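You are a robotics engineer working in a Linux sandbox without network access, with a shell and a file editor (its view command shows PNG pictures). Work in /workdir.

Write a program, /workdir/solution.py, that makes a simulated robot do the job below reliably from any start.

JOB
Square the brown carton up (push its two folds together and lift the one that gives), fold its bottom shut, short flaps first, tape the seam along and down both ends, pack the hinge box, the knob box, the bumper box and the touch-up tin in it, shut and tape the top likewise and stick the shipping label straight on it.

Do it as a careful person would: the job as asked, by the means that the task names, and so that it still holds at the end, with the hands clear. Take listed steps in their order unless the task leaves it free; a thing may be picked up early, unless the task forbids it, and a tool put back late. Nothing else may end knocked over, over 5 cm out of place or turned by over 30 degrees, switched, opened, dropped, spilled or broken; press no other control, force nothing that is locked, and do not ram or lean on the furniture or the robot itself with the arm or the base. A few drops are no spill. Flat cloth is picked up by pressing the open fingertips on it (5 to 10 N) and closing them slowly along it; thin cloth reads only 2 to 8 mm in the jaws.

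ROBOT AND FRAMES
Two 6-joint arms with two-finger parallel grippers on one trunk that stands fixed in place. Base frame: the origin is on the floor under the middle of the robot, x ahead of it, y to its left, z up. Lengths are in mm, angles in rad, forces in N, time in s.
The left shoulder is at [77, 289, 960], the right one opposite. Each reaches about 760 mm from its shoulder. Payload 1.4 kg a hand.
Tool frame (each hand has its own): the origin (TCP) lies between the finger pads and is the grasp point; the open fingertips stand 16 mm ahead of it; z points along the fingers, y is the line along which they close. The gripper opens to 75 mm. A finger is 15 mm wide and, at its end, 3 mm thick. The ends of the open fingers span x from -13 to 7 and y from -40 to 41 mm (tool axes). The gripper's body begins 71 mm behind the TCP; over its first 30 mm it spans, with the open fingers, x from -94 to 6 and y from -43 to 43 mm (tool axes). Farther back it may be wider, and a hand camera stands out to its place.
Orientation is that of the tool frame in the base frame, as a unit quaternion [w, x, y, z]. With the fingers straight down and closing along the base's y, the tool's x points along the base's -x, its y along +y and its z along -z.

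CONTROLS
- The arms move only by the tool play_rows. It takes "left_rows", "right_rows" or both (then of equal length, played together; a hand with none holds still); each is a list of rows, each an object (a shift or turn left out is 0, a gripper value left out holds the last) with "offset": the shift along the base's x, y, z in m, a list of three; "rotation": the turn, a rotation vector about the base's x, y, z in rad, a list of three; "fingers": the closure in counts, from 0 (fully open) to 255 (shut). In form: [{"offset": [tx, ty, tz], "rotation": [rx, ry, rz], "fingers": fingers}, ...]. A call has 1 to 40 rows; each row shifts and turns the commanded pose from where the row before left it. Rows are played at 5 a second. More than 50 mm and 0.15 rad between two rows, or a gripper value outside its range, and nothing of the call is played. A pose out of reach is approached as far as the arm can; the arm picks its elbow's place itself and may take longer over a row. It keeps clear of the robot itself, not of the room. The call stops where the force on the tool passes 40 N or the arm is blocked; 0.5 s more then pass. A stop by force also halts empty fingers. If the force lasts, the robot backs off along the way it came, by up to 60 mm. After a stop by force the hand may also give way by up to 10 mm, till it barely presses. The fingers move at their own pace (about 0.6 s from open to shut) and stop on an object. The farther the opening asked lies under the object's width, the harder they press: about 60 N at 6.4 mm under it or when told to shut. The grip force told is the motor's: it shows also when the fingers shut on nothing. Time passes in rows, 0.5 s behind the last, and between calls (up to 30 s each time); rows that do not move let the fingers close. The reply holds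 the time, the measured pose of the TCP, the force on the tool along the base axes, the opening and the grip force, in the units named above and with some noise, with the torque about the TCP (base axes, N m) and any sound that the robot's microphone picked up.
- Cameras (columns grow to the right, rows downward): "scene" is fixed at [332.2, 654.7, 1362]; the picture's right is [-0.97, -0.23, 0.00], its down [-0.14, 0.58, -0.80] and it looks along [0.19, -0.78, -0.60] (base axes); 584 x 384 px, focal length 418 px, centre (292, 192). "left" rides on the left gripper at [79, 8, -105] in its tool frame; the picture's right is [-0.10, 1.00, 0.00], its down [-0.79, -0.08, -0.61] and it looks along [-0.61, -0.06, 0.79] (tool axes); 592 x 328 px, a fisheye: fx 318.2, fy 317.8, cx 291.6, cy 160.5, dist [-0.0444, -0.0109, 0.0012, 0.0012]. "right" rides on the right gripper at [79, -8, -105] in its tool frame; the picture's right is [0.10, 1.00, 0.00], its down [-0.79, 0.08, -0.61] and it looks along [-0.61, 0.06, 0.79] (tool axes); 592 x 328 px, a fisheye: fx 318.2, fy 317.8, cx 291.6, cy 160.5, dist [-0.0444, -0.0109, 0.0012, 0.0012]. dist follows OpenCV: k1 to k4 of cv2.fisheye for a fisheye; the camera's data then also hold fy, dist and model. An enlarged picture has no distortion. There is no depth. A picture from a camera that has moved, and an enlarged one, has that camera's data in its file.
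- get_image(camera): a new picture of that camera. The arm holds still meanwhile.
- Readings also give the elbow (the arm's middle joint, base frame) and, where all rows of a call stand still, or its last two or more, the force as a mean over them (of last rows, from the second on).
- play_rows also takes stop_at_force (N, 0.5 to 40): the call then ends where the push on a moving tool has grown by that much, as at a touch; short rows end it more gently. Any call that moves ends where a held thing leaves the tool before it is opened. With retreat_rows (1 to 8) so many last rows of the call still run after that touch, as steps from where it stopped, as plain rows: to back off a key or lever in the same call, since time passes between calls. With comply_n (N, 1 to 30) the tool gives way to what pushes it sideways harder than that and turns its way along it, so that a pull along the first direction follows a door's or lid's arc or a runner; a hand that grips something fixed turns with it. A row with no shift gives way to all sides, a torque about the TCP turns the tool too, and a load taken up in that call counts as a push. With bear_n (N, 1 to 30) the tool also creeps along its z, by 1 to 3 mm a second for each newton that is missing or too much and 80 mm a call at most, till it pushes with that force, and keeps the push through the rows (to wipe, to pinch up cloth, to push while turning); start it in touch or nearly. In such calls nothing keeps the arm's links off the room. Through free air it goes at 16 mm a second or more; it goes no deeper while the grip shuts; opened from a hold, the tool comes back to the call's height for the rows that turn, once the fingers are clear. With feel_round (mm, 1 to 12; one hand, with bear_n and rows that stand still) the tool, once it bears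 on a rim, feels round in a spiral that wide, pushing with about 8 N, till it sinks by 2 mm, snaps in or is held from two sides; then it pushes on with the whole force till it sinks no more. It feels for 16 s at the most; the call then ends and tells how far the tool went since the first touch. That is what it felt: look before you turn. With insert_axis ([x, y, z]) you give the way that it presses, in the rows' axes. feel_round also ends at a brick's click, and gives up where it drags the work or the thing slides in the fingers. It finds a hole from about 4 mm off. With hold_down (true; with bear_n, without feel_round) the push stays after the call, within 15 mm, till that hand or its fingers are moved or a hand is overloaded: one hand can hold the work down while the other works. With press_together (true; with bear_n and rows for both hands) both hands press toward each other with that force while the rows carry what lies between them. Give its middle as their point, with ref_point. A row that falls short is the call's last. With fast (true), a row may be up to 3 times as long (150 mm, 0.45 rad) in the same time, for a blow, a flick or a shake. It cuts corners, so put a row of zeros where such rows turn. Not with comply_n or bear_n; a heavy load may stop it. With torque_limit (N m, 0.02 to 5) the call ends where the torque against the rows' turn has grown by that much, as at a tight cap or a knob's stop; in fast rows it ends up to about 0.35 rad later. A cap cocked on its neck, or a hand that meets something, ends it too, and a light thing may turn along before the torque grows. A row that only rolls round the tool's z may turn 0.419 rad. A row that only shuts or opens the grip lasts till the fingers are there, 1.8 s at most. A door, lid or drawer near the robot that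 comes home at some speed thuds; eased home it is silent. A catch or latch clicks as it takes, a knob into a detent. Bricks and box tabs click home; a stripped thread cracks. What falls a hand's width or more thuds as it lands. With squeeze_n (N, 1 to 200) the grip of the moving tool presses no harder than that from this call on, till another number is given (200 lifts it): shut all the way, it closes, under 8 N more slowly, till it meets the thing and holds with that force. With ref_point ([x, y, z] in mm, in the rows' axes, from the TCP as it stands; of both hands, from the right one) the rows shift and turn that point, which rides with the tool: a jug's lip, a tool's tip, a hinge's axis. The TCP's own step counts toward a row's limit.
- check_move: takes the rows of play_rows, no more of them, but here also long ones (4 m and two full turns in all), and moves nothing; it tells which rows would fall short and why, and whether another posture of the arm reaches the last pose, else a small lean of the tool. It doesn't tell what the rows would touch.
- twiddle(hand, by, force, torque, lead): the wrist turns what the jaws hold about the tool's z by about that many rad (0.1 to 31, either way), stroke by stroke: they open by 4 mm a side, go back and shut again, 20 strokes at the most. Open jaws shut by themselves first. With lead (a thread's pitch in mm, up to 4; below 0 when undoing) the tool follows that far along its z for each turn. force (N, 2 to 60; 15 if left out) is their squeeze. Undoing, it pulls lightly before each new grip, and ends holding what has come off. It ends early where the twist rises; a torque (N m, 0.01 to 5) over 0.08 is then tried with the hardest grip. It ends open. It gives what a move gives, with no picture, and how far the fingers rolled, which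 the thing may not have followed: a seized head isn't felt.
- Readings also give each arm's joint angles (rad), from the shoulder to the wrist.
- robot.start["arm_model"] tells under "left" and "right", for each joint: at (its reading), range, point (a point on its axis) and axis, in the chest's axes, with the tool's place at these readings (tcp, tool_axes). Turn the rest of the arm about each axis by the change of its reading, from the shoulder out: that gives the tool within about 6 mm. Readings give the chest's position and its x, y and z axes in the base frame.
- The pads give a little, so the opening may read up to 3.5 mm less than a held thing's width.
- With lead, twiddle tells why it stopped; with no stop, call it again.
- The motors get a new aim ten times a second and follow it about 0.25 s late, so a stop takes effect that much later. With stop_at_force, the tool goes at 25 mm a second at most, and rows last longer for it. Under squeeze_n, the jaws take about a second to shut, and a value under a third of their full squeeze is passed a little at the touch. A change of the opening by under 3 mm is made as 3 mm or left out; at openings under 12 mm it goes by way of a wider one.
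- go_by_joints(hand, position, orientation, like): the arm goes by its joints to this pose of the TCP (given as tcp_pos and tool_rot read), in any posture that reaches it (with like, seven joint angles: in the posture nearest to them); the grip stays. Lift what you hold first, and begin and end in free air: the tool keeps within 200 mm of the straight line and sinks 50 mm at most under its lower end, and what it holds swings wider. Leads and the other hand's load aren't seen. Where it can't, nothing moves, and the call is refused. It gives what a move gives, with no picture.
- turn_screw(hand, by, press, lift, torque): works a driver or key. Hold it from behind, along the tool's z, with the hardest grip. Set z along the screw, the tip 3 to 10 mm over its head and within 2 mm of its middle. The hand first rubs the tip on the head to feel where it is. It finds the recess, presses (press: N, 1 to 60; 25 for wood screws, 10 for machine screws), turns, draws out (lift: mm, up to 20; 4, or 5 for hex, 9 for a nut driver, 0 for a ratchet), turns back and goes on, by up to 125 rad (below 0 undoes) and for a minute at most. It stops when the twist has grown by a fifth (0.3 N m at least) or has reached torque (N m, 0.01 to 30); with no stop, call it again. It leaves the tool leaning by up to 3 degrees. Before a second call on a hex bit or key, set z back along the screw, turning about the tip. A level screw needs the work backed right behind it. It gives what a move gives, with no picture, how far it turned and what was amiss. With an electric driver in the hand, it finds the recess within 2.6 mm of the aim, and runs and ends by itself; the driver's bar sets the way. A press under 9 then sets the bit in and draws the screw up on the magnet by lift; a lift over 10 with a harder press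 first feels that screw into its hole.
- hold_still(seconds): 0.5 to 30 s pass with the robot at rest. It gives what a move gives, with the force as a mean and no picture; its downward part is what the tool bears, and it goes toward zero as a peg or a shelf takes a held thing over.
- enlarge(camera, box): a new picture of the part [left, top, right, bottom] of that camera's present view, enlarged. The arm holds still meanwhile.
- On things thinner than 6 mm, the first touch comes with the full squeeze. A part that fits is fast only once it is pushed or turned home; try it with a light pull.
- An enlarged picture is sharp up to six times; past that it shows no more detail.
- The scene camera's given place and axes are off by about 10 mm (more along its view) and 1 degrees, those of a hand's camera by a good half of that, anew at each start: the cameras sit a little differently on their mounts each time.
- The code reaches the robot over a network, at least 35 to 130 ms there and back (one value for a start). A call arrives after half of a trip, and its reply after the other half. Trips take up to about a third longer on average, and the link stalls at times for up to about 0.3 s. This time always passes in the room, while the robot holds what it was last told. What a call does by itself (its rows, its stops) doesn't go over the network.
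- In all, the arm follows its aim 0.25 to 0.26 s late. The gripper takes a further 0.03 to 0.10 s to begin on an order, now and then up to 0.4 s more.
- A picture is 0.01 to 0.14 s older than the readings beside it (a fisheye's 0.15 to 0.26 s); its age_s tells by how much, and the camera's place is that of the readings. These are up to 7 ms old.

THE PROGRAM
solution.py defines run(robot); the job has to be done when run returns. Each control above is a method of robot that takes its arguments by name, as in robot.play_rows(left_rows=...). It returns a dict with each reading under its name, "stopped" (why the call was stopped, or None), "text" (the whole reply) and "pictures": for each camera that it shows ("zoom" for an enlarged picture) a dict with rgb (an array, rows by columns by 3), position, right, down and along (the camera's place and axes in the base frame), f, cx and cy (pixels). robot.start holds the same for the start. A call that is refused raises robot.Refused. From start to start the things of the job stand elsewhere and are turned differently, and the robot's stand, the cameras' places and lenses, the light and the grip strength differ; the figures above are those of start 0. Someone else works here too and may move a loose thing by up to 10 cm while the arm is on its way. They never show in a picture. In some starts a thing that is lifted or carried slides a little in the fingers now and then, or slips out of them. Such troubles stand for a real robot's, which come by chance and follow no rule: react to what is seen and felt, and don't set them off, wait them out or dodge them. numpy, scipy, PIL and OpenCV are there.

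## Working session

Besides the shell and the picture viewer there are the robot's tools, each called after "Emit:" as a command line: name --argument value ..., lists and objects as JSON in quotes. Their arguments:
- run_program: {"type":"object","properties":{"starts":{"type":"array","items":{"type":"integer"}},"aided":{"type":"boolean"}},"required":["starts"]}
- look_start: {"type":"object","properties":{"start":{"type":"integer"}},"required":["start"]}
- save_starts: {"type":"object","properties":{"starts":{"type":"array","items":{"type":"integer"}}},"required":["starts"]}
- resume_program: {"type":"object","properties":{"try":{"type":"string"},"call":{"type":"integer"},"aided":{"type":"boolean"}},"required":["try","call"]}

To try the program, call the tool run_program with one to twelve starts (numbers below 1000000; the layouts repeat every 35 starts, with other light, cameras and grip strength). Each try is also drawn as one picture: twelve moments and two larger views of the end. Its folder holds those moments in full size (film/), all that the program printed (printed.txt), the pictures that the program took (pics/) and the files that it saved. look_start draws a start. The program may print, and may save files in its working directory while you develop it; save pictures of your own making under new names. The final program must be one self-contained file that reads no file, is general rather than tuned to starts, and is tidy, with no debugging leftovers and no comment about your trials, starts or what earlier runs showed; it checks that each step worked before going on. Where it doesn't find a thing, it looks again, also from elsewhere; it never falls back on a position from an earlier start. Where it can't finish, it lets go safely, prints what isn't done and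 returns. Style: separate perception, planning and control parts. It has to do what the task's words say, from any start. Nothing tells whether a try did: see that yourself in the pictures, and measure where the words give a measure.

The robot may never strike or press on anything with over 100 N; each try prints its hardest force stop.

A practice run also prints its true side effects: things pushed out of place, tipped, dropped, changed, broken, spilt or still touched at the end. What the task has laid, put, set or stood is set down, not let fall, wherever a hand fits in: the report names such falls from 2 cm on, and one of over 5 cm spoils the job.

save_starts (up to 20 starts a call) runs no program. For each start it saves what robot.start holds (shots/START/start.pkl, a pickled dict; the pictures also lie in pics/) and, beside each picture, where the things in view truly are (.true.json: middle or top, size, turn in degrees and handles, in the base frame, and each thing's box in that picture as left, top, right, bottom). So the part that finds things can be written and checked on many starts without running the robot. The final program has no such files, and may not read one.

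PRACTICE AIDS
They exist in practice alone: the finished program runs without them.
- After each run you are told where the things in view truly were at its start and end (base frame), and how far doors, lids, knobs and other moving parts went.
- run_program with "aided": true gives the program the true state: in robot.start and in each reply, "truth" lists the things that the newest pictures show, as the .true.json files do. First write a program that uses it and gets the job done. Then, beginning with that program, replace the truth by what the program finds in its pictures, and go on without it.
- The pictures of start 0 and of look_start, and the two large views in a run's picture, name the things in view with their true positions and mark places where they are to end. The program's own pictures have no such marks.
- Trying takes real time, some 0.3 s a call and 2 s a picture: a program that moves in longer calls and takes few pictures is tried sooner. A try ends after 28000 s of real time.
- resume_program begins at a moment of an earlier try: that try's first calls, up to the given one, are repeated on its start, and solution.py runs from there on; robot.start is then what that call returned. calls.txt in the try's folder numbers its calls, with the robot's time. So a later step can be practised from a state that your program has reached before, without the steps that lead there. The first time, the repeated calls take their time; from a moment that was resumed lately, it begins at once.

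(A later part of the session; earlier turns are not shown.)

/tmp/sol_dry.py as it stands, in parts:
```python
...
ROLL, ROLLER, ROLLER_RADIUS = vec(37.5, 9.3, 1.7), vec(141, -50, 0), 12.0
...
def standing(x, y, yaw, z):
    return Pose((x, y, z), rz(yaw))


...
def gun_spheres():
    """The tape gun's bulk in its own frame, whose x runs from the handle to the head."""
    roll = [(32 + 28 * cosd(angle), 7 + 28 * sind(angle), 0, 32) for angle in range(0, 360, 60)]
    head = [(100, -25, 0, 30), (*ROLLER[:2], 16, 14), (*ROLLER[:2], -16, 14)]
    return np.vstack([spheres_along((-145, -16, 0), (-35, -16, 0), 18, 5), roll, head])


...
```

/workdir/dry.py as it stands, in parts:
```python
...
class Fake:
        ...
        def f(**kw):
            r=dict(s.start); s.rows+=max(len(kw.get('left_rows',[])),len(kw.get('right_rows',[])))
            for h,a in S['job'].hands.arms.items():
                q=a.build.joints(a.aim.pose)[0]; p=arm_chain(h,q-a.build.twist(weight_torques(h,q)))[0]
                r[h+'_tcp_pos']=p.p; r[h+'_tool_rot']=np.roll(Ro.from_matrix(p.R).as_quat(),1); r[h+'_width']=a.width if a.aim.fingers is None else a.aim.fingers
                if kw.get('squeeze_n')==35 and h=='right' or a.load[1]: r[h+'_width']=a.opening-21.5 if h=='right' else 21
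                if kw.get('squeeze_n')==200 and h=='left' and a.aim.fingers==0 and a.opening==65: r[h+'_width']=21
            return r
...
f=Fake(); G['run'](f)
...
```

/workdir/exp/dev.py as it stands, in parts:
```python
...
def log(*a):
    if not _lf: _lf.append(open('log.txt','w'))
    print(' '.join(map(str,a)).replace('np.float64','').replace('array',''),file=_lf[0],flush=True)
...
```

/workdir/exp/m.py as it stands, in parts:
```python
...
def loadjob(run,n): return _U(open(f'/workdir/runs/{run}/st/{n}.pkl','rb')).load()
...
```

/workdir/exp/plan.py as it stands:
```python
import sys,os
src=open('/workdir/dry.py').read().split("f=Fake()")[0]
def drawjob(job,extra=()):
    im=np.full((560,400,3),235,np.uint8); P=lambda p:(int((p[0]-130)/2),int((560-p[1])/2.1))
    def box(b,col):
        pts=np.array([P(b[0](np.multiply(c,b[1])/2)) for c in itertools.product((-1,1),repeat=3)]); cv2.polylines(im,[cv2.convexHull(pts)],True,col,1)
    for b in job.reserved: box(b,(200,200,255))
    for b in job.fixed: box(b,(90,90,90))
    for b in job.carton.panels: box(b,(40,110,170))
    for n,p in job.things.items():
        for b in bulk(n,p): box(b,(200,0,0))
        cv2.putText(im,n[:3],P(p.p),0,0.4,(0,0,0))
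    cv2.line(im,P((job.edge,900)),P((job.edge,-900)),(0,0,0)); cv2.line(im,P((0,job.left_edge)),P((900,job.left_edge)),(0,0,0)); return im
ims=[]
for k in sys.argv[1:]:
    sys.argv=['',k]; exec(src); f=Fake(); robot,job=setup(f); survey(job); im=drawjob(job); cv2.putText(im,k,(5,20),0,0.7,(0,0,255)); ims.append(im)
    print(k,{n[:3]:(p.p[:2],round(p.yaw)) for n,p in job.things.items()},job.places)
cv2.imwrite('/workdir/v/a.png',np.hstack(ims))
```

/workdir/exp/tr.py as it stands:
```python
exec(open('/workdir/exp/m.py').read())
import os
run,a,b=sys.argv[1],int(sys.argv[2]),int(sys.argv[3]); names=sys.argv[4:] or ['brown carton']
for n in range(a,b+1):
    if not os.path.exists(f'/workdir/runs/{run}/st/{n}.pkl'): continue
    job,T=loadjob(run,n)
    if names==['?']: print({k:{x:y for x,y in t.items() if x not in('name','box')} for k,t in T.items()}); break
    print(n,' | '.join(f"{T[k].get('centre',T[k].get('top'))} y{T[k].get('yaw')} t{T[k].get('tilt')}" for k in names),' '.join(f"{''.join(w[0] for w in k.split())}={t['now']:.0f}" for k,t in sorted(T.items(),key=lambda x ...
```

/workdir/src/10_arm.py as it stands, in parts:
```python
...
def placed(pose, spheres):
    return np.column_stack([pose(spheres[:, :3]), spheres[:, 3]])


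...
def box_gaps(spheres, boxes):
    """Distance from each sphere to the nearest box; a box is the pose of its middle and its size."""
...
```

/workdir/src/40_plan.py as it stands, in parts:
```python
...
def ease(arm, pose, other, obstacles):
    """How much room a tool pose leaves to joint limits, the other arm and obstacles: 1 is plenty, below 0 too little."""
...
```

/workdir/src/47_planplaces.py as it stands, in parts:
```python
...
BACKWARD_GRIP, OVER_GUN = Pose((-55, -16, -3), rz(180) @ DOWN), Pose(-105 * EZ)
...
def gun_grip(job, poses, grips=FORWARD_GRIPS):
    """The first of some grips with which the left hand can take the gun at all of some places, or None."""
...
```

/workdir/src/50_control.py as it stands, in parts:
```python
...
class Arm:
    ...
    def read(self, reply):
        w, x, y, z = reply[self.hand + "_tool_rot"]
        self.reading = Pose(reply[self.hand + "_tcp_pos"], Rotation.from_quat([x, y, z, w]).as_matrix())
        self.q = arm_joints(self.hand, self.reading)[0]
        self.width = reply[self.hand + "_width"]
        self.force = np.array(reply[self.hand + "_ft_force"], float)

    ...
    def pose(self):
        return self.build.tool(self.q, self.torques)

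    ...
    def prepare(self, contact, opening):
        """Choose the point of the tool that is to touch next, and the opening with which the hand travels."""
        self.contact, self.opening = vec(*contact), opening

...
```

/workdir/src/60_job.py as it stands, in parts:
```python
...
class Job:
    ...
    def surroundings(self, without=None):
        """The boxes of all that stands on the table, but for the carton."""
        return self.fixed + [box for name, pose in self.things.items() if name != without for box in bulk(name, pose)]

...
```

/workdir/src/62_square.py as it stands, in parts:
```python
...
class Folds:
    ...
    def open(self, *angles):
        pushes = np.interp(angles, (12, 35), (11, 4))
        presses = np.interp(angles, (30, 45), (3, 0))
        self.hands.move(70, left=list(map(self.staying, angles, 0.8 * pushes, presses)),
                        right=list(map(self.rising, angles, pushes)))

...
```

```bash
cd /workdir; python3 - <<'E'
exec(open('exp/m.py').read())
import os
ns=sorted(int(f[:-4]) for f in os.listdir('runs/068_start28/st') if f[0]!='v'); job,T=loadjob('068_start28',ns[-1])
home=job.things['tape gun']; arm=copy.copy(job.hands.left); arm.prepare((0,0,0),65); obs=job.surroundings('tape gun')+job.carton.panels
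sp=gun_spheres()
poses=[standing(x,y,yaw,769) for x in np.arange(300,640,20) for yaw in range(-90,1,10) for y in np.arange(job.left_edge-50,280,-20)]
poses=[p for p in poses if p(ROLL)[0]>job.edge+55 and p(ROLL)[1]<job.left_edge-55]
R=[]
for p in poses:
    g=box_gaps(placed(p,sp),obs).min()
    e=min(ease(arm,p@t,job.hands.right.spheres,obs) for t in (BACKWARD_GRIP,BACKWARD_GRIP@OVER_GUN))
    if e>0.3: R.append((round(g),p.p[:2],round(p.yaw),round(float(e),2),gun_grip(job,[home,p]) is not None))
for r in sorted(R,key=lambda r:-r[0])[:14]: print(r)
print(job.carton.pose.yaw)
E
python3 exp/plan.py 28 >/dev/null
```

```text
(25, array([440., 462.]), -90, 1.0, False)
(17, array([460., 462.]), -90, 1.0, False)
(16, array([400., 462.]), -30, 0.38, True)
(13, array([560., 462.]), -40, 0.32, True)
(10, array([480., 462.]), -90, 0.63, False)
(9, array([440., 462.]), -80, 1.0, False)
(6, array([440., 442.]), -90, 1.0, False)
(5, array([420., 462.]), -70, 1.0, False)
(2, array([420., 462.]), -40, 1.0, True)
(2, array([460., 462.]), -80, 1.0, False)
(2, array([580., 442.]), -50, 0.38, True)
(1, array([460., 442.]), -90, 1.0, False)
(-1, array([420., 462.]), -60, 1.0, False)
(-1, array([420., 462.]), -50, 1.0, True)
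107.51918416725385
```

View /workdir/v/a.png

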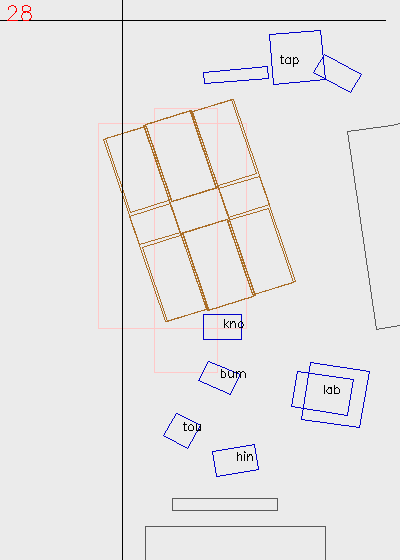

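```bash
cd /workdir; cat > exp/rr.py <<'E'
import sys,re
for run in sys.argv[1:]:
    out=''
    for l in open(f'/workdir/runs/{run}/log.txt'):
        if 'HOLD' in l: out+=f'\n{run[-7:]} H'+l.split()[-1].strip(']')
        if 'heard' in l: out+=' '+''.join({'rip':'*','snap':'SNAP'}.get(w.strip(','),w) for w in l.split()[3:])
        if l.startswith('  R '):
            a,b,p=[[float(x) for x in g.split()] for g in re.findall(r'\[([^\],]*)\]',l)]
            out+=f' {b[0]:.0f},{b[1]:.0f},{b[2]:.0f}'+(f'p{p[0]:.0f}' if abs(p[0])>3.4 else '')
        if l.startswith('FAIL') and 'tape' in l: out+=' '+l[:50]
    print(out.replace('* ','*'),end='')
E
python3 exp/rr.py 068_start{8,10,12,17,22,5} | grep SNAP$ | grep -v FAIL | sed -E 's/^(\S+ \S+).* ([*]*[23][0-9],)/\1 \2/'; python3 exp/rr.py 068_start{8,10,12,17,22,5} | grep -v FAIL | grep SNAP | sed -E 's/^(\S+ \S+).* ([*]*[23][0-9],)/\1 \2/';  ./lg 068_start17 1497 1560 "FC|FOLD|FAIL"; python3 exp/tr.py 068_start17 1508 1522 "brown carton" | tail -8
```

```text
_start8 H2.1 ***28,-1,9 **87,0,8 *110,-0,8 146,1,-10 133,5,-25 134,4,-6 135,4,-10 *135,4,-18p-6 *134,5,-34p-6 134,5,-42p-6 *132,5,-52 132,5,-80 146,-0,-62p-5 185,-0,-64 SNAP
_start8 H ***26,2,10 **93,0,9 *111,-0,8 151,-2,0 134,2,-11 *136,3,-14p-6 *135,4,-26p-6 135,4,-41p-6 132,4,-40 133,4,-70 140,-1,-56p-4 184,2,-53 SNAP
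start10 H0.3 **32,-3,12 **91,-2,10 *111,-1,10 147,1,-11 *137,4,-20 137,4,-2 138,4,-7 138,5,-7p-6 *138,5,-31p-6 *138,5,-42p-6 136,4,-44 135,4,-74 147,-3,-55p-4 188,-1,-62 SNAP
start12 H0.4 **30,-2,11 **88,-3,9 *110,-1,10 148,-3,8 144,1,-12 *144,3,-8p-8 142,3,-14p-7 *141,4,-41p-6 142,3,-41p-7 *140,3,-8p-8 *138,3,-49p-6 138,4,-51p-6 *138,3,-30p-8 138,3,-38p-6 137,2,-39 136,2,-72 142,-7,-55p-5 187,-2,-62 SNAP
start17 H0.7 ***33,-2,9 **90,-2,8 *113,-2,8 146,-2,-10 135,3,-21 133,4,-3 135,3,-10 *134,5,-14p-6 *134,4,-34p-6 135,4,-42p-6 *133,3,-49 133,4,-75 144,-3,-60p-5 187,-1,-64 SNAP
start22 H0.1 ***27,-1,10 **86,-1,9 *110,-2,9 145,-1,-6 136,2,-18 135,0,-4 135,1,-16 135,1,-6 *136,1,-5p-7 131,3,-28p-6 131,3,-42p-6 129,3,-43 128,2,-72 140,-3,-62p-4 187,-3,-60 SNAP
_start5 H-0.6 **30,0,10 **88,3,10 *110,3,10 144,2,-6 134,6,-18 135,6,-7 *134,6,-12p-6 *134,6,-31p-6 *134,6,-42p-6 133,6,-45 132,6,-75 144,-1,-57p-5 184,2,-63 SNAP
_start8 H2.1 ***28,-1,9 **87,0,8 *110,-0,8 146,1,-10 133,5,-25 134,4,-6 135,4,-10 *135,4,-18p-6 *134,5,-34p-6 134,5,-42p-6 *132,5,-52 132,5,-80 146,-0,-62p-5 185,-0,-64 SNAP
_start8 H ***26,2,10 **93,0,9 *111,-0,8 151,-2,0 134,2,-11 *136,3,-14p-6 *135,4,-26p-6 135,4,-41p-6 132,4,-40 133,4,-70 140,-1,-56p-4 184,2,-53 SNAP
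start10 H0.3 **32,-3,12 **91,-2,10 *111,-1,10 147,1,-11 *137,4,-20 137,4,-2 138,4,-7 138,5,-7p-6 *138,5,-31p-6 *138,5,-42p-6 136,4,-44 135,4,-74 147,-3,-55p-4 188,-1,-62 SNAP
start12 H0.4 **30,-2,11 **88,-3,9 *110,-1,10 148,-3,8 144,1,-12 *144,3,-8p-8 142,3,-14p-7 *141,4,-41p-6 142,3,-41p-7 *140,3,-8p-8 *138,3,-49p-6 138,4,-51p-6 *138,3,-30p-8 138,3,-38p-6 137,2,-39 136,2,-72 142,-7,-55p-5 187,-2,-62 SNAP
start12 H0.8 **25,1,12 *82,2,9 *110,3,9 144,2,-4 144,1,-10 *145,3,-12p-7 *144,3,-29p-5 *144,3,-45p-5 143,2,-45 142,2,-71 SNAP 150,-5,-52p-5 182,-0,-60
start17 H0.7 ***33,-2,9 **90,-2,8 *113,-2,8 146,-2,-10 135,3,-21 133,4,-3 135,3,-10 *134,5,-14p-6 *134,4,-34p-6 135,4,-42p-6 *133,3,-49 133,4,-75 144,-3,-60p-5 187,-1,-64 SNAP
start22 H0.1 ***27,-1,10 **86,-1,9 *110,-2,9 145,-1,-6 136,2,-18 135,0,-4 135,1,-16 135,1,-6 *136,1,-5p-7 131,3,-28p-6 131,3,-42p-6 129,3,-43 128,2,-72 140,-3,-62p-4 187,-3,-60 SNAP
_start5 H-0.6 **30,0,10 **88,3,10 *110,3,10 144,2,-6 134,6,-18 135,6,-7 *134,6,-12p-6 *134,6,-31p-6 *134,6,-42p-6 133,6,-45 132,6,-75 144,-1,-57p-5 184,2,-63 SNAP
 FOLD {1: (156.52141462492293), 3: (157.60677499360423)}
 FC [1.4 -2.4 0.2 -0. -0.2 0. -1.1 0.5] [0.6 0.9 0.3 0.1 0.5 10. 1.3 8.8] [(0.74), (0.74), (0.76)] 93.97859952646229 [2.5 93.9 -1.8 95.1]
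 FC [1.4 -2.4 0.2 -0. -0.2 -0.1 -1.1 0.5] [0.6 0.9 0.3 0.1 0.5 10. 1.3 8.8] [(0.74), (0.74), (0.77)] 93.9784806143832 [2.5 13.1 -1.8 95.1]
 FC [1.4 -2.2 0.2 -0. -0.1 0. -1. -2.3] [0.7 1. 0.3 0.1 0.5 10. 1.3 2.6] [(0.78), (0.72), (0.74)] 93.98124253150606 [2.5 93.9 -1.8 5.5]
FAIL a short flap does not stay down 2 ['fold_flaps']
 FC [-0.5 -0.5 -0.5 -0. -0.5 0. 0.6 0.1] [0.6 0.9 0.3 0.1 0.5 10. 1. 2.6] [(0.8), (0.81), (0.79)] 93.95672604820344 [2. 93.9 -1.2 5.6]
 FOLD {1: (160.5358518110868), 3: (157.04720324716547)}
 FC [-0.2 0. 0.1 -0. 0.1 0. 0.1 0.3] [0.6 0.9 0.3 0.1 0.5 10. 0.9 9.5] [(0.83), (0.83), (0.83)] 93.93077278294521 [2.1 96.3 -1.1 94.5]
 FC [-0.2 0. 0.1 -0. 0.1 0. 0.1 0.3] [0.6 0.9 0.3 0.1 0.5 10. 0.9 9.5] [(0.83), (0.83), (0.83)] 93.93077278294521 [2.1 103.9 -1.1 94.5]
 FC [-0.2 0.2 0.2 -0. 0.1 0. 0.2 -0.] [0.6 0.9 0.3 0.1 0.5 10. 0.9 10.] [(0.81), (0.81), (0.81)] 93.93203082799145 [2.1 96.3 -1. 15.5]
1513 [491.0, 67.0, 792.0] y-66.0 t90 bbf=90 fbf=90 lbf=90 rbf=90 btf=0 ftf=0 ltf=100 rtf=98 bw=92 lw=88 rw=88
1514 [491.0, 67.0, 792.0] y-66.0 t90 bbf=90 fbf=90 lbf=90 rbf=90 btf=0 ftf=0 ltf=100 rtf=98 bw=92 lw=88 rw=88
1516 [491.0, 67.0, 792.0] y-66.0 t90 bbf=90 fbf=90 lbf=90 rbf=90 btf=0 ftf=0 ltf=100 rtf=98 bw=92 lw=88 rw=88
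1517 [491.0, 67.0, 792.0] y-66.0 t90 bbf=90 fbf=90 lbf=90 rbf=90 btf=0 ftf=0 ltf=100 rtf=98 bw=92 lw=88 rw=88
1518 [491.0, 67.0, 792.0] y-66.0 t90 bbf=90 fbf=90 lbf=90 rbf=90 btf=0 ftf=0 ltf=100 rtf=98 bw=92 lw=88 rw=88
1519 [491.0, 67.0, 792.0] y-66.0 t90 bbf=90 fbf=90 lbf=90 rbf=90 btf=0 ftf=0 ltf=100 rtf=98 bw=92 lw=88 rw=88
1520 [491.0, 67.0, 792.0] y-66.0 t90 bbf=90 fbf=90 lbf=90 rbf=90 btf=0 ftf=0 ltf=100 rtf=98 bw=92 lw=88 rw=88
1521 [491.0, 67.0, 792.0] y-66.0 t90 bbf=90 fbf=90 lbf=90 rbf=90 btf=0 ftf=0 ltf=100 rtf=98 bw=92 lw=88 rw=88
```

```bash
cd /workdir && wc -l src/* && cat src/00_base.py src/10_arm.py src/20_things.py
```

```text
   107 src/00_base.py
   172 src/10_arm.py
   156 src/20_things.py
   143 src/30_see.py
   209 src/35_find.py
   113 src/40_plan.py
   109 src/45_plangoods.py
    67 src/47_planplaces.py
   256 src/50_control.py
   169 src/60_job.py
   125 src/62_square.py
    87 src/63_carry.py
    63 src/65_flaps.py
   171 src/70_gun.py
   126 src/75_goods.py
    60 src/78_label.py
    63 src/80_main.py
  2196 total
"""Erect, tape, pack, close and label a carton with two soft arms."""
import contextlib
import copy
import functools
import itertools

import cv2
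import numpy as np
from scipy import ndimage
from scipy.spatial.distance import cdist
from scipy.spatial.transform import Rotation, Slerp

# ----------------------------------------------------------------------------
# Geometry
# ----------------------------------------------------------------------------

EX, EY, EZ = np.eye(3)
RANDOM = np.random.default_rng(0)


class Failure(Exception):
    """A step did not work and could not be put right."""


def vec(*values):
    return np.array(values, float)


def unit(v):
    v = np.asarray(v, float)
    return v / np.linalg.norm(v)


def cross(a, b):
    return a[..., [1, 2, 0]] * b[..., [2, 0, 1]] - a[..., [2, 0, 1]] * b[..., [1, 2, 0]]


def turn(rotvec):
    return cv2.Rodrigues(np.array(rotvec, float))[0]


def turn_vector(matrix):
    return Rotation.from_matrix(matrix).as_rotvec()


def rx(degrees):
    return turn(EX * np.radians(degrees))


def ry(degrees):
    return turn(EY * np.radians(degrees))


def rz(degrees):
    return turn(EZ * np.radians(degrees))


def sind(degrees):
    return np.sin(np.radians(degrees))


def cosd(degrees):
    return np.cos(np.radians(degrees))


def wrap(degrees, period=360.0):
    return (degrees + period / 2) % period - period / 2


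class Pose:
    """A rigid frame: origin p (mm) and axes R (columns)."""

    def __init__(self, p=(0, 0, 0), R=None):
        self.p = np.array(p, float)
        self.R = np.eye(3) if R is None else np.array(R, float)

    def __matmul__(self, other):
        return Pose(self.p + self.R @ other.p, self.R @ other.R)

    def __call__(self, points):
        return np.asarray(points, float) @ self.R.T + self.p

    def inverse(self):
        return Pose(-self.R.T @ self.p, self.R.T)

    def shifted(self, offset):
        return Pose(self.p + offset, self.R)

    def blend(self, other, t):
        return Pose(self.p + t * (other.p - self.p), turn(t * turn_vector(other.R @ self.R.T)) @ self.R)

    def gap(self, other):
        """Distance (mm) and angle (rad) to another frame."""
        return np.linalg.norm(other.p - self.p), np.linalg.norm(turn_vector(other.R @ self.R.T))

    @property
    def yaw(self):
        return np.degrees(np.arctan2(self.R[1, 0], self.R[0, 0]))


def axes(z, y):
    """Tool axes with the fingers along z, closing as nearly as may be along y."""
    z = unit(z)
    y = unit(np.asarray(y, float) - z * np.dot(y, z))
    return np.column_stack([cross(y, z), y, z])


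# ----------------------------------------------------------------------------
# Model of the arms
# ----------------------------------------------------------------------------

SIDE = {"left": 1, "right": -1}
OTHER = {"left": "right", "right": "left"}
DOWN = axes(-EZ, EY)
TIP = 16.0
UPPER_ARM, FOREARM, FOREARM_BEND, WRIST, HAND, HAND_OFFSET = 264.0, 252.2, 0.2402, 74.0, 166.3, 44.1
JOINT_RANGE = np.array([[-2.58, 3.02], [-1.536, 2.059], [0.035, 3.054],
                        [-1.536, 1.536], [0.035, 3.107], [-2.059, 2.059]])
JOINT_STIFFNESS = vec(80, 80, 80, 11, 11, 11)
JOINT_LAG = vec(8.3, 10, 10, 20, 17, 13) / 1000
JOINT_LAG_PER_NM = vec(0, 2, 2, 0, 0, 0) / 1000
GEAR_GIVE = vec(2.5, 0.8, 1.3, 5, 7, 6) / 1000
GEAR_PLAY = vec(1.2, 0, 0, 1.2, 1.2, 0.5) / 1000
LINK_SPHERES, GUARD = 13, 50.0
HAND_GUARD = np.array([(97, 0, -118, 70), (-44, 0, -66, 133), (-58, 0, -159, 99), (-30, 0, 6, 104)])
BODY = [(Pose((0, 0, 732)), (240, 820, 200))] + [(Pose((60, y, 888)), (20, 20, 200)) for y in (300, -300)]
FINGER_CORNERS = np.array([(6.5, -39.3, 15.5), (6.5, 39.3, 15.5)])


def at_tip(point, R):
    """The tool pose that has the fingertips' middle at a point."""
    return Pose(np.asarray(point, float) - TIP * R[:, 2], R)


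def arm_chain(hand, q):
    """Tool pose, and a point and the axis of each joint, at the joint angles q."""
    side = SIDE[hand]
    out = vec(np.cos(q[0]), -side * np.sin(q[0]), 0)
    across = vec(-out[1], out[0], 0)

    def along(angle):
        return np.sin(angle) * out + np.cos(angle) * EZ

    pitch, swing, roll = q[1] + q[2] + q[3], side * (q[4] - np.pi / 2), -side * q[5]
    z = np.cos(swing) * along(pitch) + np.sin(swing) * across
    x0 = along(pitch + np.pi / 2)
    y0 = np.cos(swing) * across - np.sin(swing) * along(pitch)
    x, y = np.cos(roll) * x0 + np.sin(roll) * y0, np.cos(roll) * y0 - np.sin(roll) * x0
    foot = vec(60, 300 * side, 960)
    shoulder = foot + 20 * out
    elbow = shoulder + UPPER_ARM * along(q[1])
    wrist = elbow + FOREARM * along(q[1] + q[2] - FOREARM_BEND)
    knuckle = wrist + WRIST * along(pitch)
    tool = Pose(knuckle + HAND * z + HAND_OFFSET * x, np.column_stack([x, y, z]))
    return (tool, np.array([foot, shoulder, elbow, wrist, knuckle, knuckle]),
            np.array([-side * EZ, across, across, across, -side * x0, -side * z]))


def arm_joints(hand, tool):
    """Joint angles for a tool pose, and their margin (rad) to the limits; below 0 it is out of reach."""
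    side, z = SIDE[hand], tool.R[:, 2]
    knuckle = tool.p - HAND * z - HAND_OFFSET * tool.R[:, 0] - vec(60, 300 * side, 960)
    heading = np.arctan2(knuckle[1], knuckle[0])
    out = vec(np.cos(heading), np.sin(heading), 0)
    across = vec(-out[1], out[0], 0)
    pitch = np.arctan2(z @ out, z[2]) % (2 * np.pi)
    swing = np.arcsin(np.clip(z @ across, -1, 1))
    reach, height = knuckle @ out - WRIST * np.sin(pitch) - 20, knuckle[2] - WRIST * np.cos(pitch)
    span = np.hypot(reach, height)
    bend = np.arccos(np.clip((span ** 2 - UPPER_ARM ** 2 - FOREARM ** 2) / (2 * UPPER_ARM * FOREARM), -1, 1))
    lean = np.arctan2(reach, height) - np.arctan2(FOREARM * np.sin(bend), UPPER_ARM + FOREARM * np.cos(bend))
    x0 = np.cos(pitch) * out - np.sin(pitch) * EZ
    roll = np.arctan2(-x0 @ tool.R[:, 1], x0 @ tool.R[:, 0])
    q = vec(-side * heading, lean, bend + FOREARM_BEND, pitch - lean - bend - FOREARM_BEND,
            np.pi / 2 + side * swing, -side * roll)
    margin = min((q - JOINT_RANGE[:, 0]).min(), (JOINT_RANGE[:, 1] - q).min(), (UPPER_ARM + FOREARM - span) / 150)
    return q, margin


def joint_torques(hand, q, point, force):
    """Torques (N m) with which the joints exert a force at a point given in the tool frame."""
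    tool, points, joint_axes = arm_chain(hand, q)
    return cross(joint_axes, tool(point) - points) @ force / 1000


def weight_torques(hand, q):
    """Torques (N m) that the arm's own weight puts on the joints."""
    tool, points, joint_axes = arm_chain(hand, q)
    masses = ((1, 1.47, (points[1] + points[2]) / 2), (2, 0.98, (points[2] + points[3]) / 2),
              (3, 0.47, 0.2 * points[3] + 0.8 * points[4] + 55 * SIDE[hand] * joint_axes[4]),
              (4, 0.4, points[4]), (5, 0.7, tool((-34, 0, -86))))
    torques = np.zeros(6)
    for link, mass, centre in masses:
        torques[:link + 1] -= 9.81e-3 * mass * cross(joint_axes, centre - points)[:link + 1, 2]
    return torques


def camera_mount(hand):
    """The hand camera's place in the tool frame, as designed."""
    return Pose(R=rz(5.7 * SIDE[hand])) @ Pose((79.7, 0, -105.1), axes((-0.612, 0, 0.791), (-0.791, 0, -0.612)))


class Build:
    """How one arm differs from its design: its joints' zeros, its seat and its camera's mount."""

    USUAL = np.r_[0, 0.011, -0.005, np.zeros(7), -0.02, np.zeros(7)]
    SPREAD = np.r_[[0.015] * 3, [0.035] * 3, 7, 4, 4, 0.006, 0.008, 0.003, [5] * 3, [0.012] * 3]

    def __init__(self, hand, errors=USUAL):
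        self.hand, self.errors = hand, errors
        foot = vec(60, 300 * SIDE[hand], 960)
        self.seat = Pose(foot + errors[6:9], turn(errors[9:12])) @ Pose(-foot)
        self.mount = camera_mount(hand) @ Pose(errors[12:15], turn(errors[15:18]))

    def twist(self, torques):
        """How far the joints stand from their readings while they bear these torques."""
        return self.errors[:6] + GEAR_GIVE * torques + GEAR_PLAY * np.tanh(torques / 0.03)

    def tool(self, q, torques):
        return self.seat @ arm_chain(self.hand, q + self.twist(torques))[0]

    def joints(self, tool):
        return arm_joints(self.hand, self.seat.inverse() @ tool)


def spheres_along(start, end, radius, count):
    ends, shares = np.empty((2, 4)), np.arange(count)[:, None] / (count - 1)
    ends[:, :3], ends[:, 3] = (start, end), radius
    return ends[0] + shares * (ends[1] - ends[0])


def placed(pose, spheres):
    return np.column_stack([pose(spheres[:, :3]), spheres[:, 3]])


@functools.lru_cache(None)
def hand_spheres(width):
    """The gripper's bulk in the tool frame, as rows of x, y, z and radius; the first is the grasp point."""
    parts = [[(0, 0, 0, 0), (90, 0, -118, 21)], spheres_along((-44, 0, -112), (-44, 0, -170), 33, 3),
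             spheres_along((0, 0, -125), (70, 0, -122), 8, 5)]
    for side in (-1, 1):
        y = side * width / 2
        parts += [spheres_along((-1, y, 9), (-9, y + side * 6, -62), (7, 15), 5),
                  spheres_along((-14, y, -10), (-68, y + side * 6, -66), (8, 15), 5),
                  spheres_along((-10, side * 28, -86), (-78, side * 28, -86), 18, 4),
                  [(-44 + side * 34, 0, -86, 18)]]
    return np.vstack(parts)


def arm_spheres(hand, q, width, held=()):
    """The bulk of a whole arm in the base frame, with that of a thing held in the tool frame."""
    tool, (_, shoulder, elbow, wrist, knuckle, _), joint_axes = arm_chain(hand, q)
    motor = SIDE[hand] * joint_axes[4]
    crook = elbow + 60 * cross(unit(wrist - elbow), joint_axes[1])
    return np.vstack([placed(tool, np.vstack([hand_spheres(round(width)), *held])),
                      spheres_along(knuckle + 40 * motor, knuckle + 70 * motor, 34, 2),
                      spheres_along(wrist, knuckle + 50 * motor, (42, 34), 3), spheres_along(crook, wrist, 36, 7),
                      spheres_along(shoulder, elbow, 48, 6)])


def arm_gap(one, other):
    """Distance between two arms' spheres, less what the robot keeps between a grasp point and the other's links."""
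    gaps = cdist(one[:, :3], other[:, :3]) - other[:, 3] - one[:, 3:]
    return min(gaps.min(), gaps[0, -LINK_SPHERES:].min() - GUARD, gaps[-LINK_SPHERES:, 0].min() - GUARD)


def body_gap(tool):
    """How far a tool pose stays outside the room that the robot keeps round its own body."""
    return box_gaps(placed(tool, HAND_GUARD), BODY).min()


def box_gaps(spheres, boxes):
    """Distance from each sphere to the nearest box; a box is the pose of its middle and its size."""
    middles, turns, sizes = map(np.array, zip(*[(pose.p, pose.R, size) for pose, size in boxes]))
    x, y, z = (np.abs((spheres[:, :3] - middles[:, None]) @ turns) - sizes[:, None] / 2).T
    outside = np.sqrt(np.maximum(x, 0) ** 2 + np.maximum(y, 0) ** 2 + np.maximum(z, 0) ** 2)
    return (outside + np.minimum(np.maximum(np.maximum(x, y), z), 0)).min(1) - spheres[:, 3]


# ----------------------------------------------------------------------------
# Models of the things
# ----------------------------------------------------------------------------

TABLE = 740.0
LENGTH, WIDTH, WALL, FLAP, CARD = 240.0, 170.0, 101.4, 86.0, 3.7
SLOT = 3.5
FLAT = 2.1
FAR, LEFT, NEAR, RIGHT = range(4)
END, FLANK, LID = LENGTH / 2 + CARD, WIDTH / 2 + CARD, (WALL + CARD) / 2
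ON_FLAPS, ON_WALL, ON_BOTTOM = TABLE + WALL / 2 + FLAP, TABLE + FLANK, TABLE + LID
FLOOR = TABLE + 2 * CARD
ROLL, ROLLER, ROLLER_RADIUS = vec(37.5, 9.3, 1.7), vec(141, -50, 0), 12.0
LEAFLET, LEAFLET_LEAN, CLUTTER_HEIGHT = (100, 420, 297), 27.0, 45.0
LABEL, FEEDER = (114, 76, 0.5), (118, 120, 75)
GOODS = {"hinge box": (85, 52, 45), "knob box": (75, 52, 50), "bumper box": (70, 45, 28), "touch-up tin": (54, 54, 36)}


def block(pose, size):
    """A box as a solid: its middle, followed by the half edges that span it."""
    return np.vstack([pose.p, (pose.R * np.asarray(size) / 2).T])


def drum(pose, radius, height):
    """A cylinder about the pose's z as a solid."""
    angles = np.arange(10) * np.pi / 10
    edges = radius * np.pi / 20 * np.column_stack([np.cos(angles), np.sin(angles), 0 * angles])
    return np.vstack([pose.p, np.vstack([edges, EZ * height / 2]) @ pose.R.T])


def standing(x, y, yaw, z):
    return Pose((x, y, z), rz(yaw))


class Look:
    """How a thing shows in pictures: its colours, what it is seen against, and its solids.

    Its frame lies at a height, and it looks the same again after a turn by the period (degrees).
    """

    def __init__(self, colours, backdrop, solids=(), height=TABLE, period=180):
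        self.colours, self.backdrop, self.solids, self.height, self.period = colours, backdrop, solids, height, period

    def at(self, pose):
        return [np.vstack([pose(solid[0]), solid[1:] @ pose.R.T]) for solid in self.solids]


LOOKS = {name: Look([colour], ["plain", "card"], [block(Pose(), GOODS[name])], TABLE + GOODS[name][2] / 2)
         for name, colour in (("hinge box", "blue"), ("knob box", "green"), ("bumper box", "yellow"))}
LOOKS["touch-up tin"] = Look(["red"], ["plain", "card", "blue"], [drum(Pose((0, 0, 13.5)), 27, 9)], TABLE + 18, 10)
LOOKS["carton"] = Look(["card"], ["plain"])
LOOKS["label"] = Look(["white"], ["table", "dark"], [block(Pose(), LABEL)], TABLE + FEEDER[2])
LOOKS["tape gun"] = Look(["tape", "red"], ["plain"], height=TABLE + 29, period=360,
                         solids=[drum(Pose(ROLL), 53, 47), block(Pose((-87.6, -17, 0.7)), (128, 20, 27))])

# The boxes that a thing takes up, in its own frame.
BULK = {name: [(Pose(), size)] for name, size in GOODS.items()}
BULK["label"] = [(Pose((26, 0, -FEEDER[2] / 2)), FEEDER), (Pose(), LABEL)]
BULK["tape gun"] = [(Pose((-88, -17, 0)), (130, 24, 30)), (Pose(ROLL), (104, 104, 58)),
                    (Pose((115, -32, 0), rz(-35)), (84, 44, 58))]


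def bulk(name, pose):
    return [(pose @ part, size) for part, size in BULK[name]]


def gun_spheres():
    """The tape gun's bulk in its own frame, whose x runs from the handle to the head."""
    roll = [(32 + 28 * cosd(angle), 7 + 28 * sind(angle), 0, 32) for angle in range(0, 360, 60)]
    head = [(100, -25, 0, 30), (*ROLLER[:2], 16, 14), (*ROLLER[:2], -16, 14)]
    return np.vstack([spheres_along((-145, -16, 0), (-35, -16, 0), 18, 5), roll, head])


def box_spheres(size):
    """Spheres that about fill a box."""
    return np.array([(*(np.multiply(corner, np.subtract(size, 22)) / 2), 14)
                     for corner in itertools.product((-1, 0, 1), (-1, 1), (-1, 1))])


def carton_panels(pose, corner=90.0, bottom=(0, 0, 0, 0), top=(0, 0, 0, 0)):
    """Pose and size of the four walls, then the bottom and the top flaps; long and short ones alternate.

    The carton's x runs along its long walls and its z from bottom to top; corner is the angle at the two folds.
    """
    short = vec(cosd(corner), sind(corner), 0)
    walls, flaps = [], {-1: [], 1: []}
    for index, (middle, along) in enumerate(((-short * WIDTH / 2, EX), (EX * LENGTH / 2, short),
                                             (short * WIDTH / 2, -EX), (-EX * LENGTH / 2, -short))):
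        span, height = (WIDTH, WALL - 2 * CARD) if index % 2 else (LENGTH, WALL)
        inward = vec(-along[1], along[0], 0)
        middle = middle - inward * CARD / 2
        walls.append((pose @ Pose(middle, np.column_stack([along, inward, EZ])), (span, CARD, height)))
        for end, angle in ((-1, bottom[index]), (1, top[index])):
            up = cosd(angle) * EZ + end * sind(angle) * inward
            normal = cosd(angle) * inward - end * sind(angle) * EZ
            flap = Pose(middle + end * (EZ * height + up * FLAP) / 2, np.column_stack([along, normal, up]))
            flaps[end].append((pose @ flap, (span - 2 * SLOT, CARD, FLAP)))
    return walls + flaps[-1] + flaps[1]


class Carton:
    """The carton's pose and the angles (degrees) of its corners and of the flaps at its lower and upper end."""

    def __init__(self, pose, corner=90.0, lower=(0, 0, 0, 0), upper=(0, 0, 0, 0)):
        self.pose, self.corner, self.lower, self.upper = pose, corner, vec(*lower), vec(*upper)

    def panels(self):
        return carton_panels(self.pose, self.corner, self.lower, self.upper)

    def solids(self):
        return np.array([block(*panel) for panel in self.panels])

    @property
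    def hull(self):
        """The box round the whole carton."""
        solids = self.moved(Pose()).solids
        spans = np.abs(solids[:, 1:]).sum(1)
        low, high = (solids[:, 0] - spans).min(0), (solids[:, 0] + spans).max(0)
        return self.pose @ Pose((low + high) / 2), high - low

    def moved(self, pose):
        return Carton(pose, self.corner, self.lower, self.upper)

    def nudged(self, x, y, yaw):
        return self.moved(Pose(self.pose.p + (x, y, 0), rz(yaw) @ self.pose.R))

    def righted(self):
        """The same carton; if it stands on its head, with its frame turned over."""
        if self.pose.R[2, 2] > -0.5:
            return self
        order = [NEAR, LEFT, FAR, RIGHT]
        return Carton(self.pose @ Pose(R=rx(180)), 180 - self.corner, self.upper[order], self.lower[order])

    def folded(self, angles):
        return Carton(self.pose, self.corner, self.lower, [angles.get(k, self.upper[k]) for k in range(4)])

    def on_flap(self, flap, radius, along):
        """A point on an upper flap's outer face, and the way in which it folds."""
        pose = self.panels[8 + flap][0]
        return pose((along, -CARD / 2, radius - FLAP / 2)), pose.R[:, 1]

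    def flap_angle(self, flap, point):
        """The angle at which an upper flap touches a point."""
        _, inward, up = self.folded({flap: 0}).panels[8 + flap][0].inverse()(point) + EZ * FLAP / 2
        return np.degrees(np.arctan2(inward, up))


def lying_carton(x, y, yaw, corner=FLAT):
    """A carton on a long wall, whose middle is at x, y; the yaw is that of the way to the fold that lies free."""
    R = rz(yaw) @ rx(90)
    middle = vec(x, y, TABLE + CARD) + R @ vec(cosd(corner), sind(corner), 0) * WIDTH / 2
    return Carton(Pose(middle, R @ rz(180)), corner)
```

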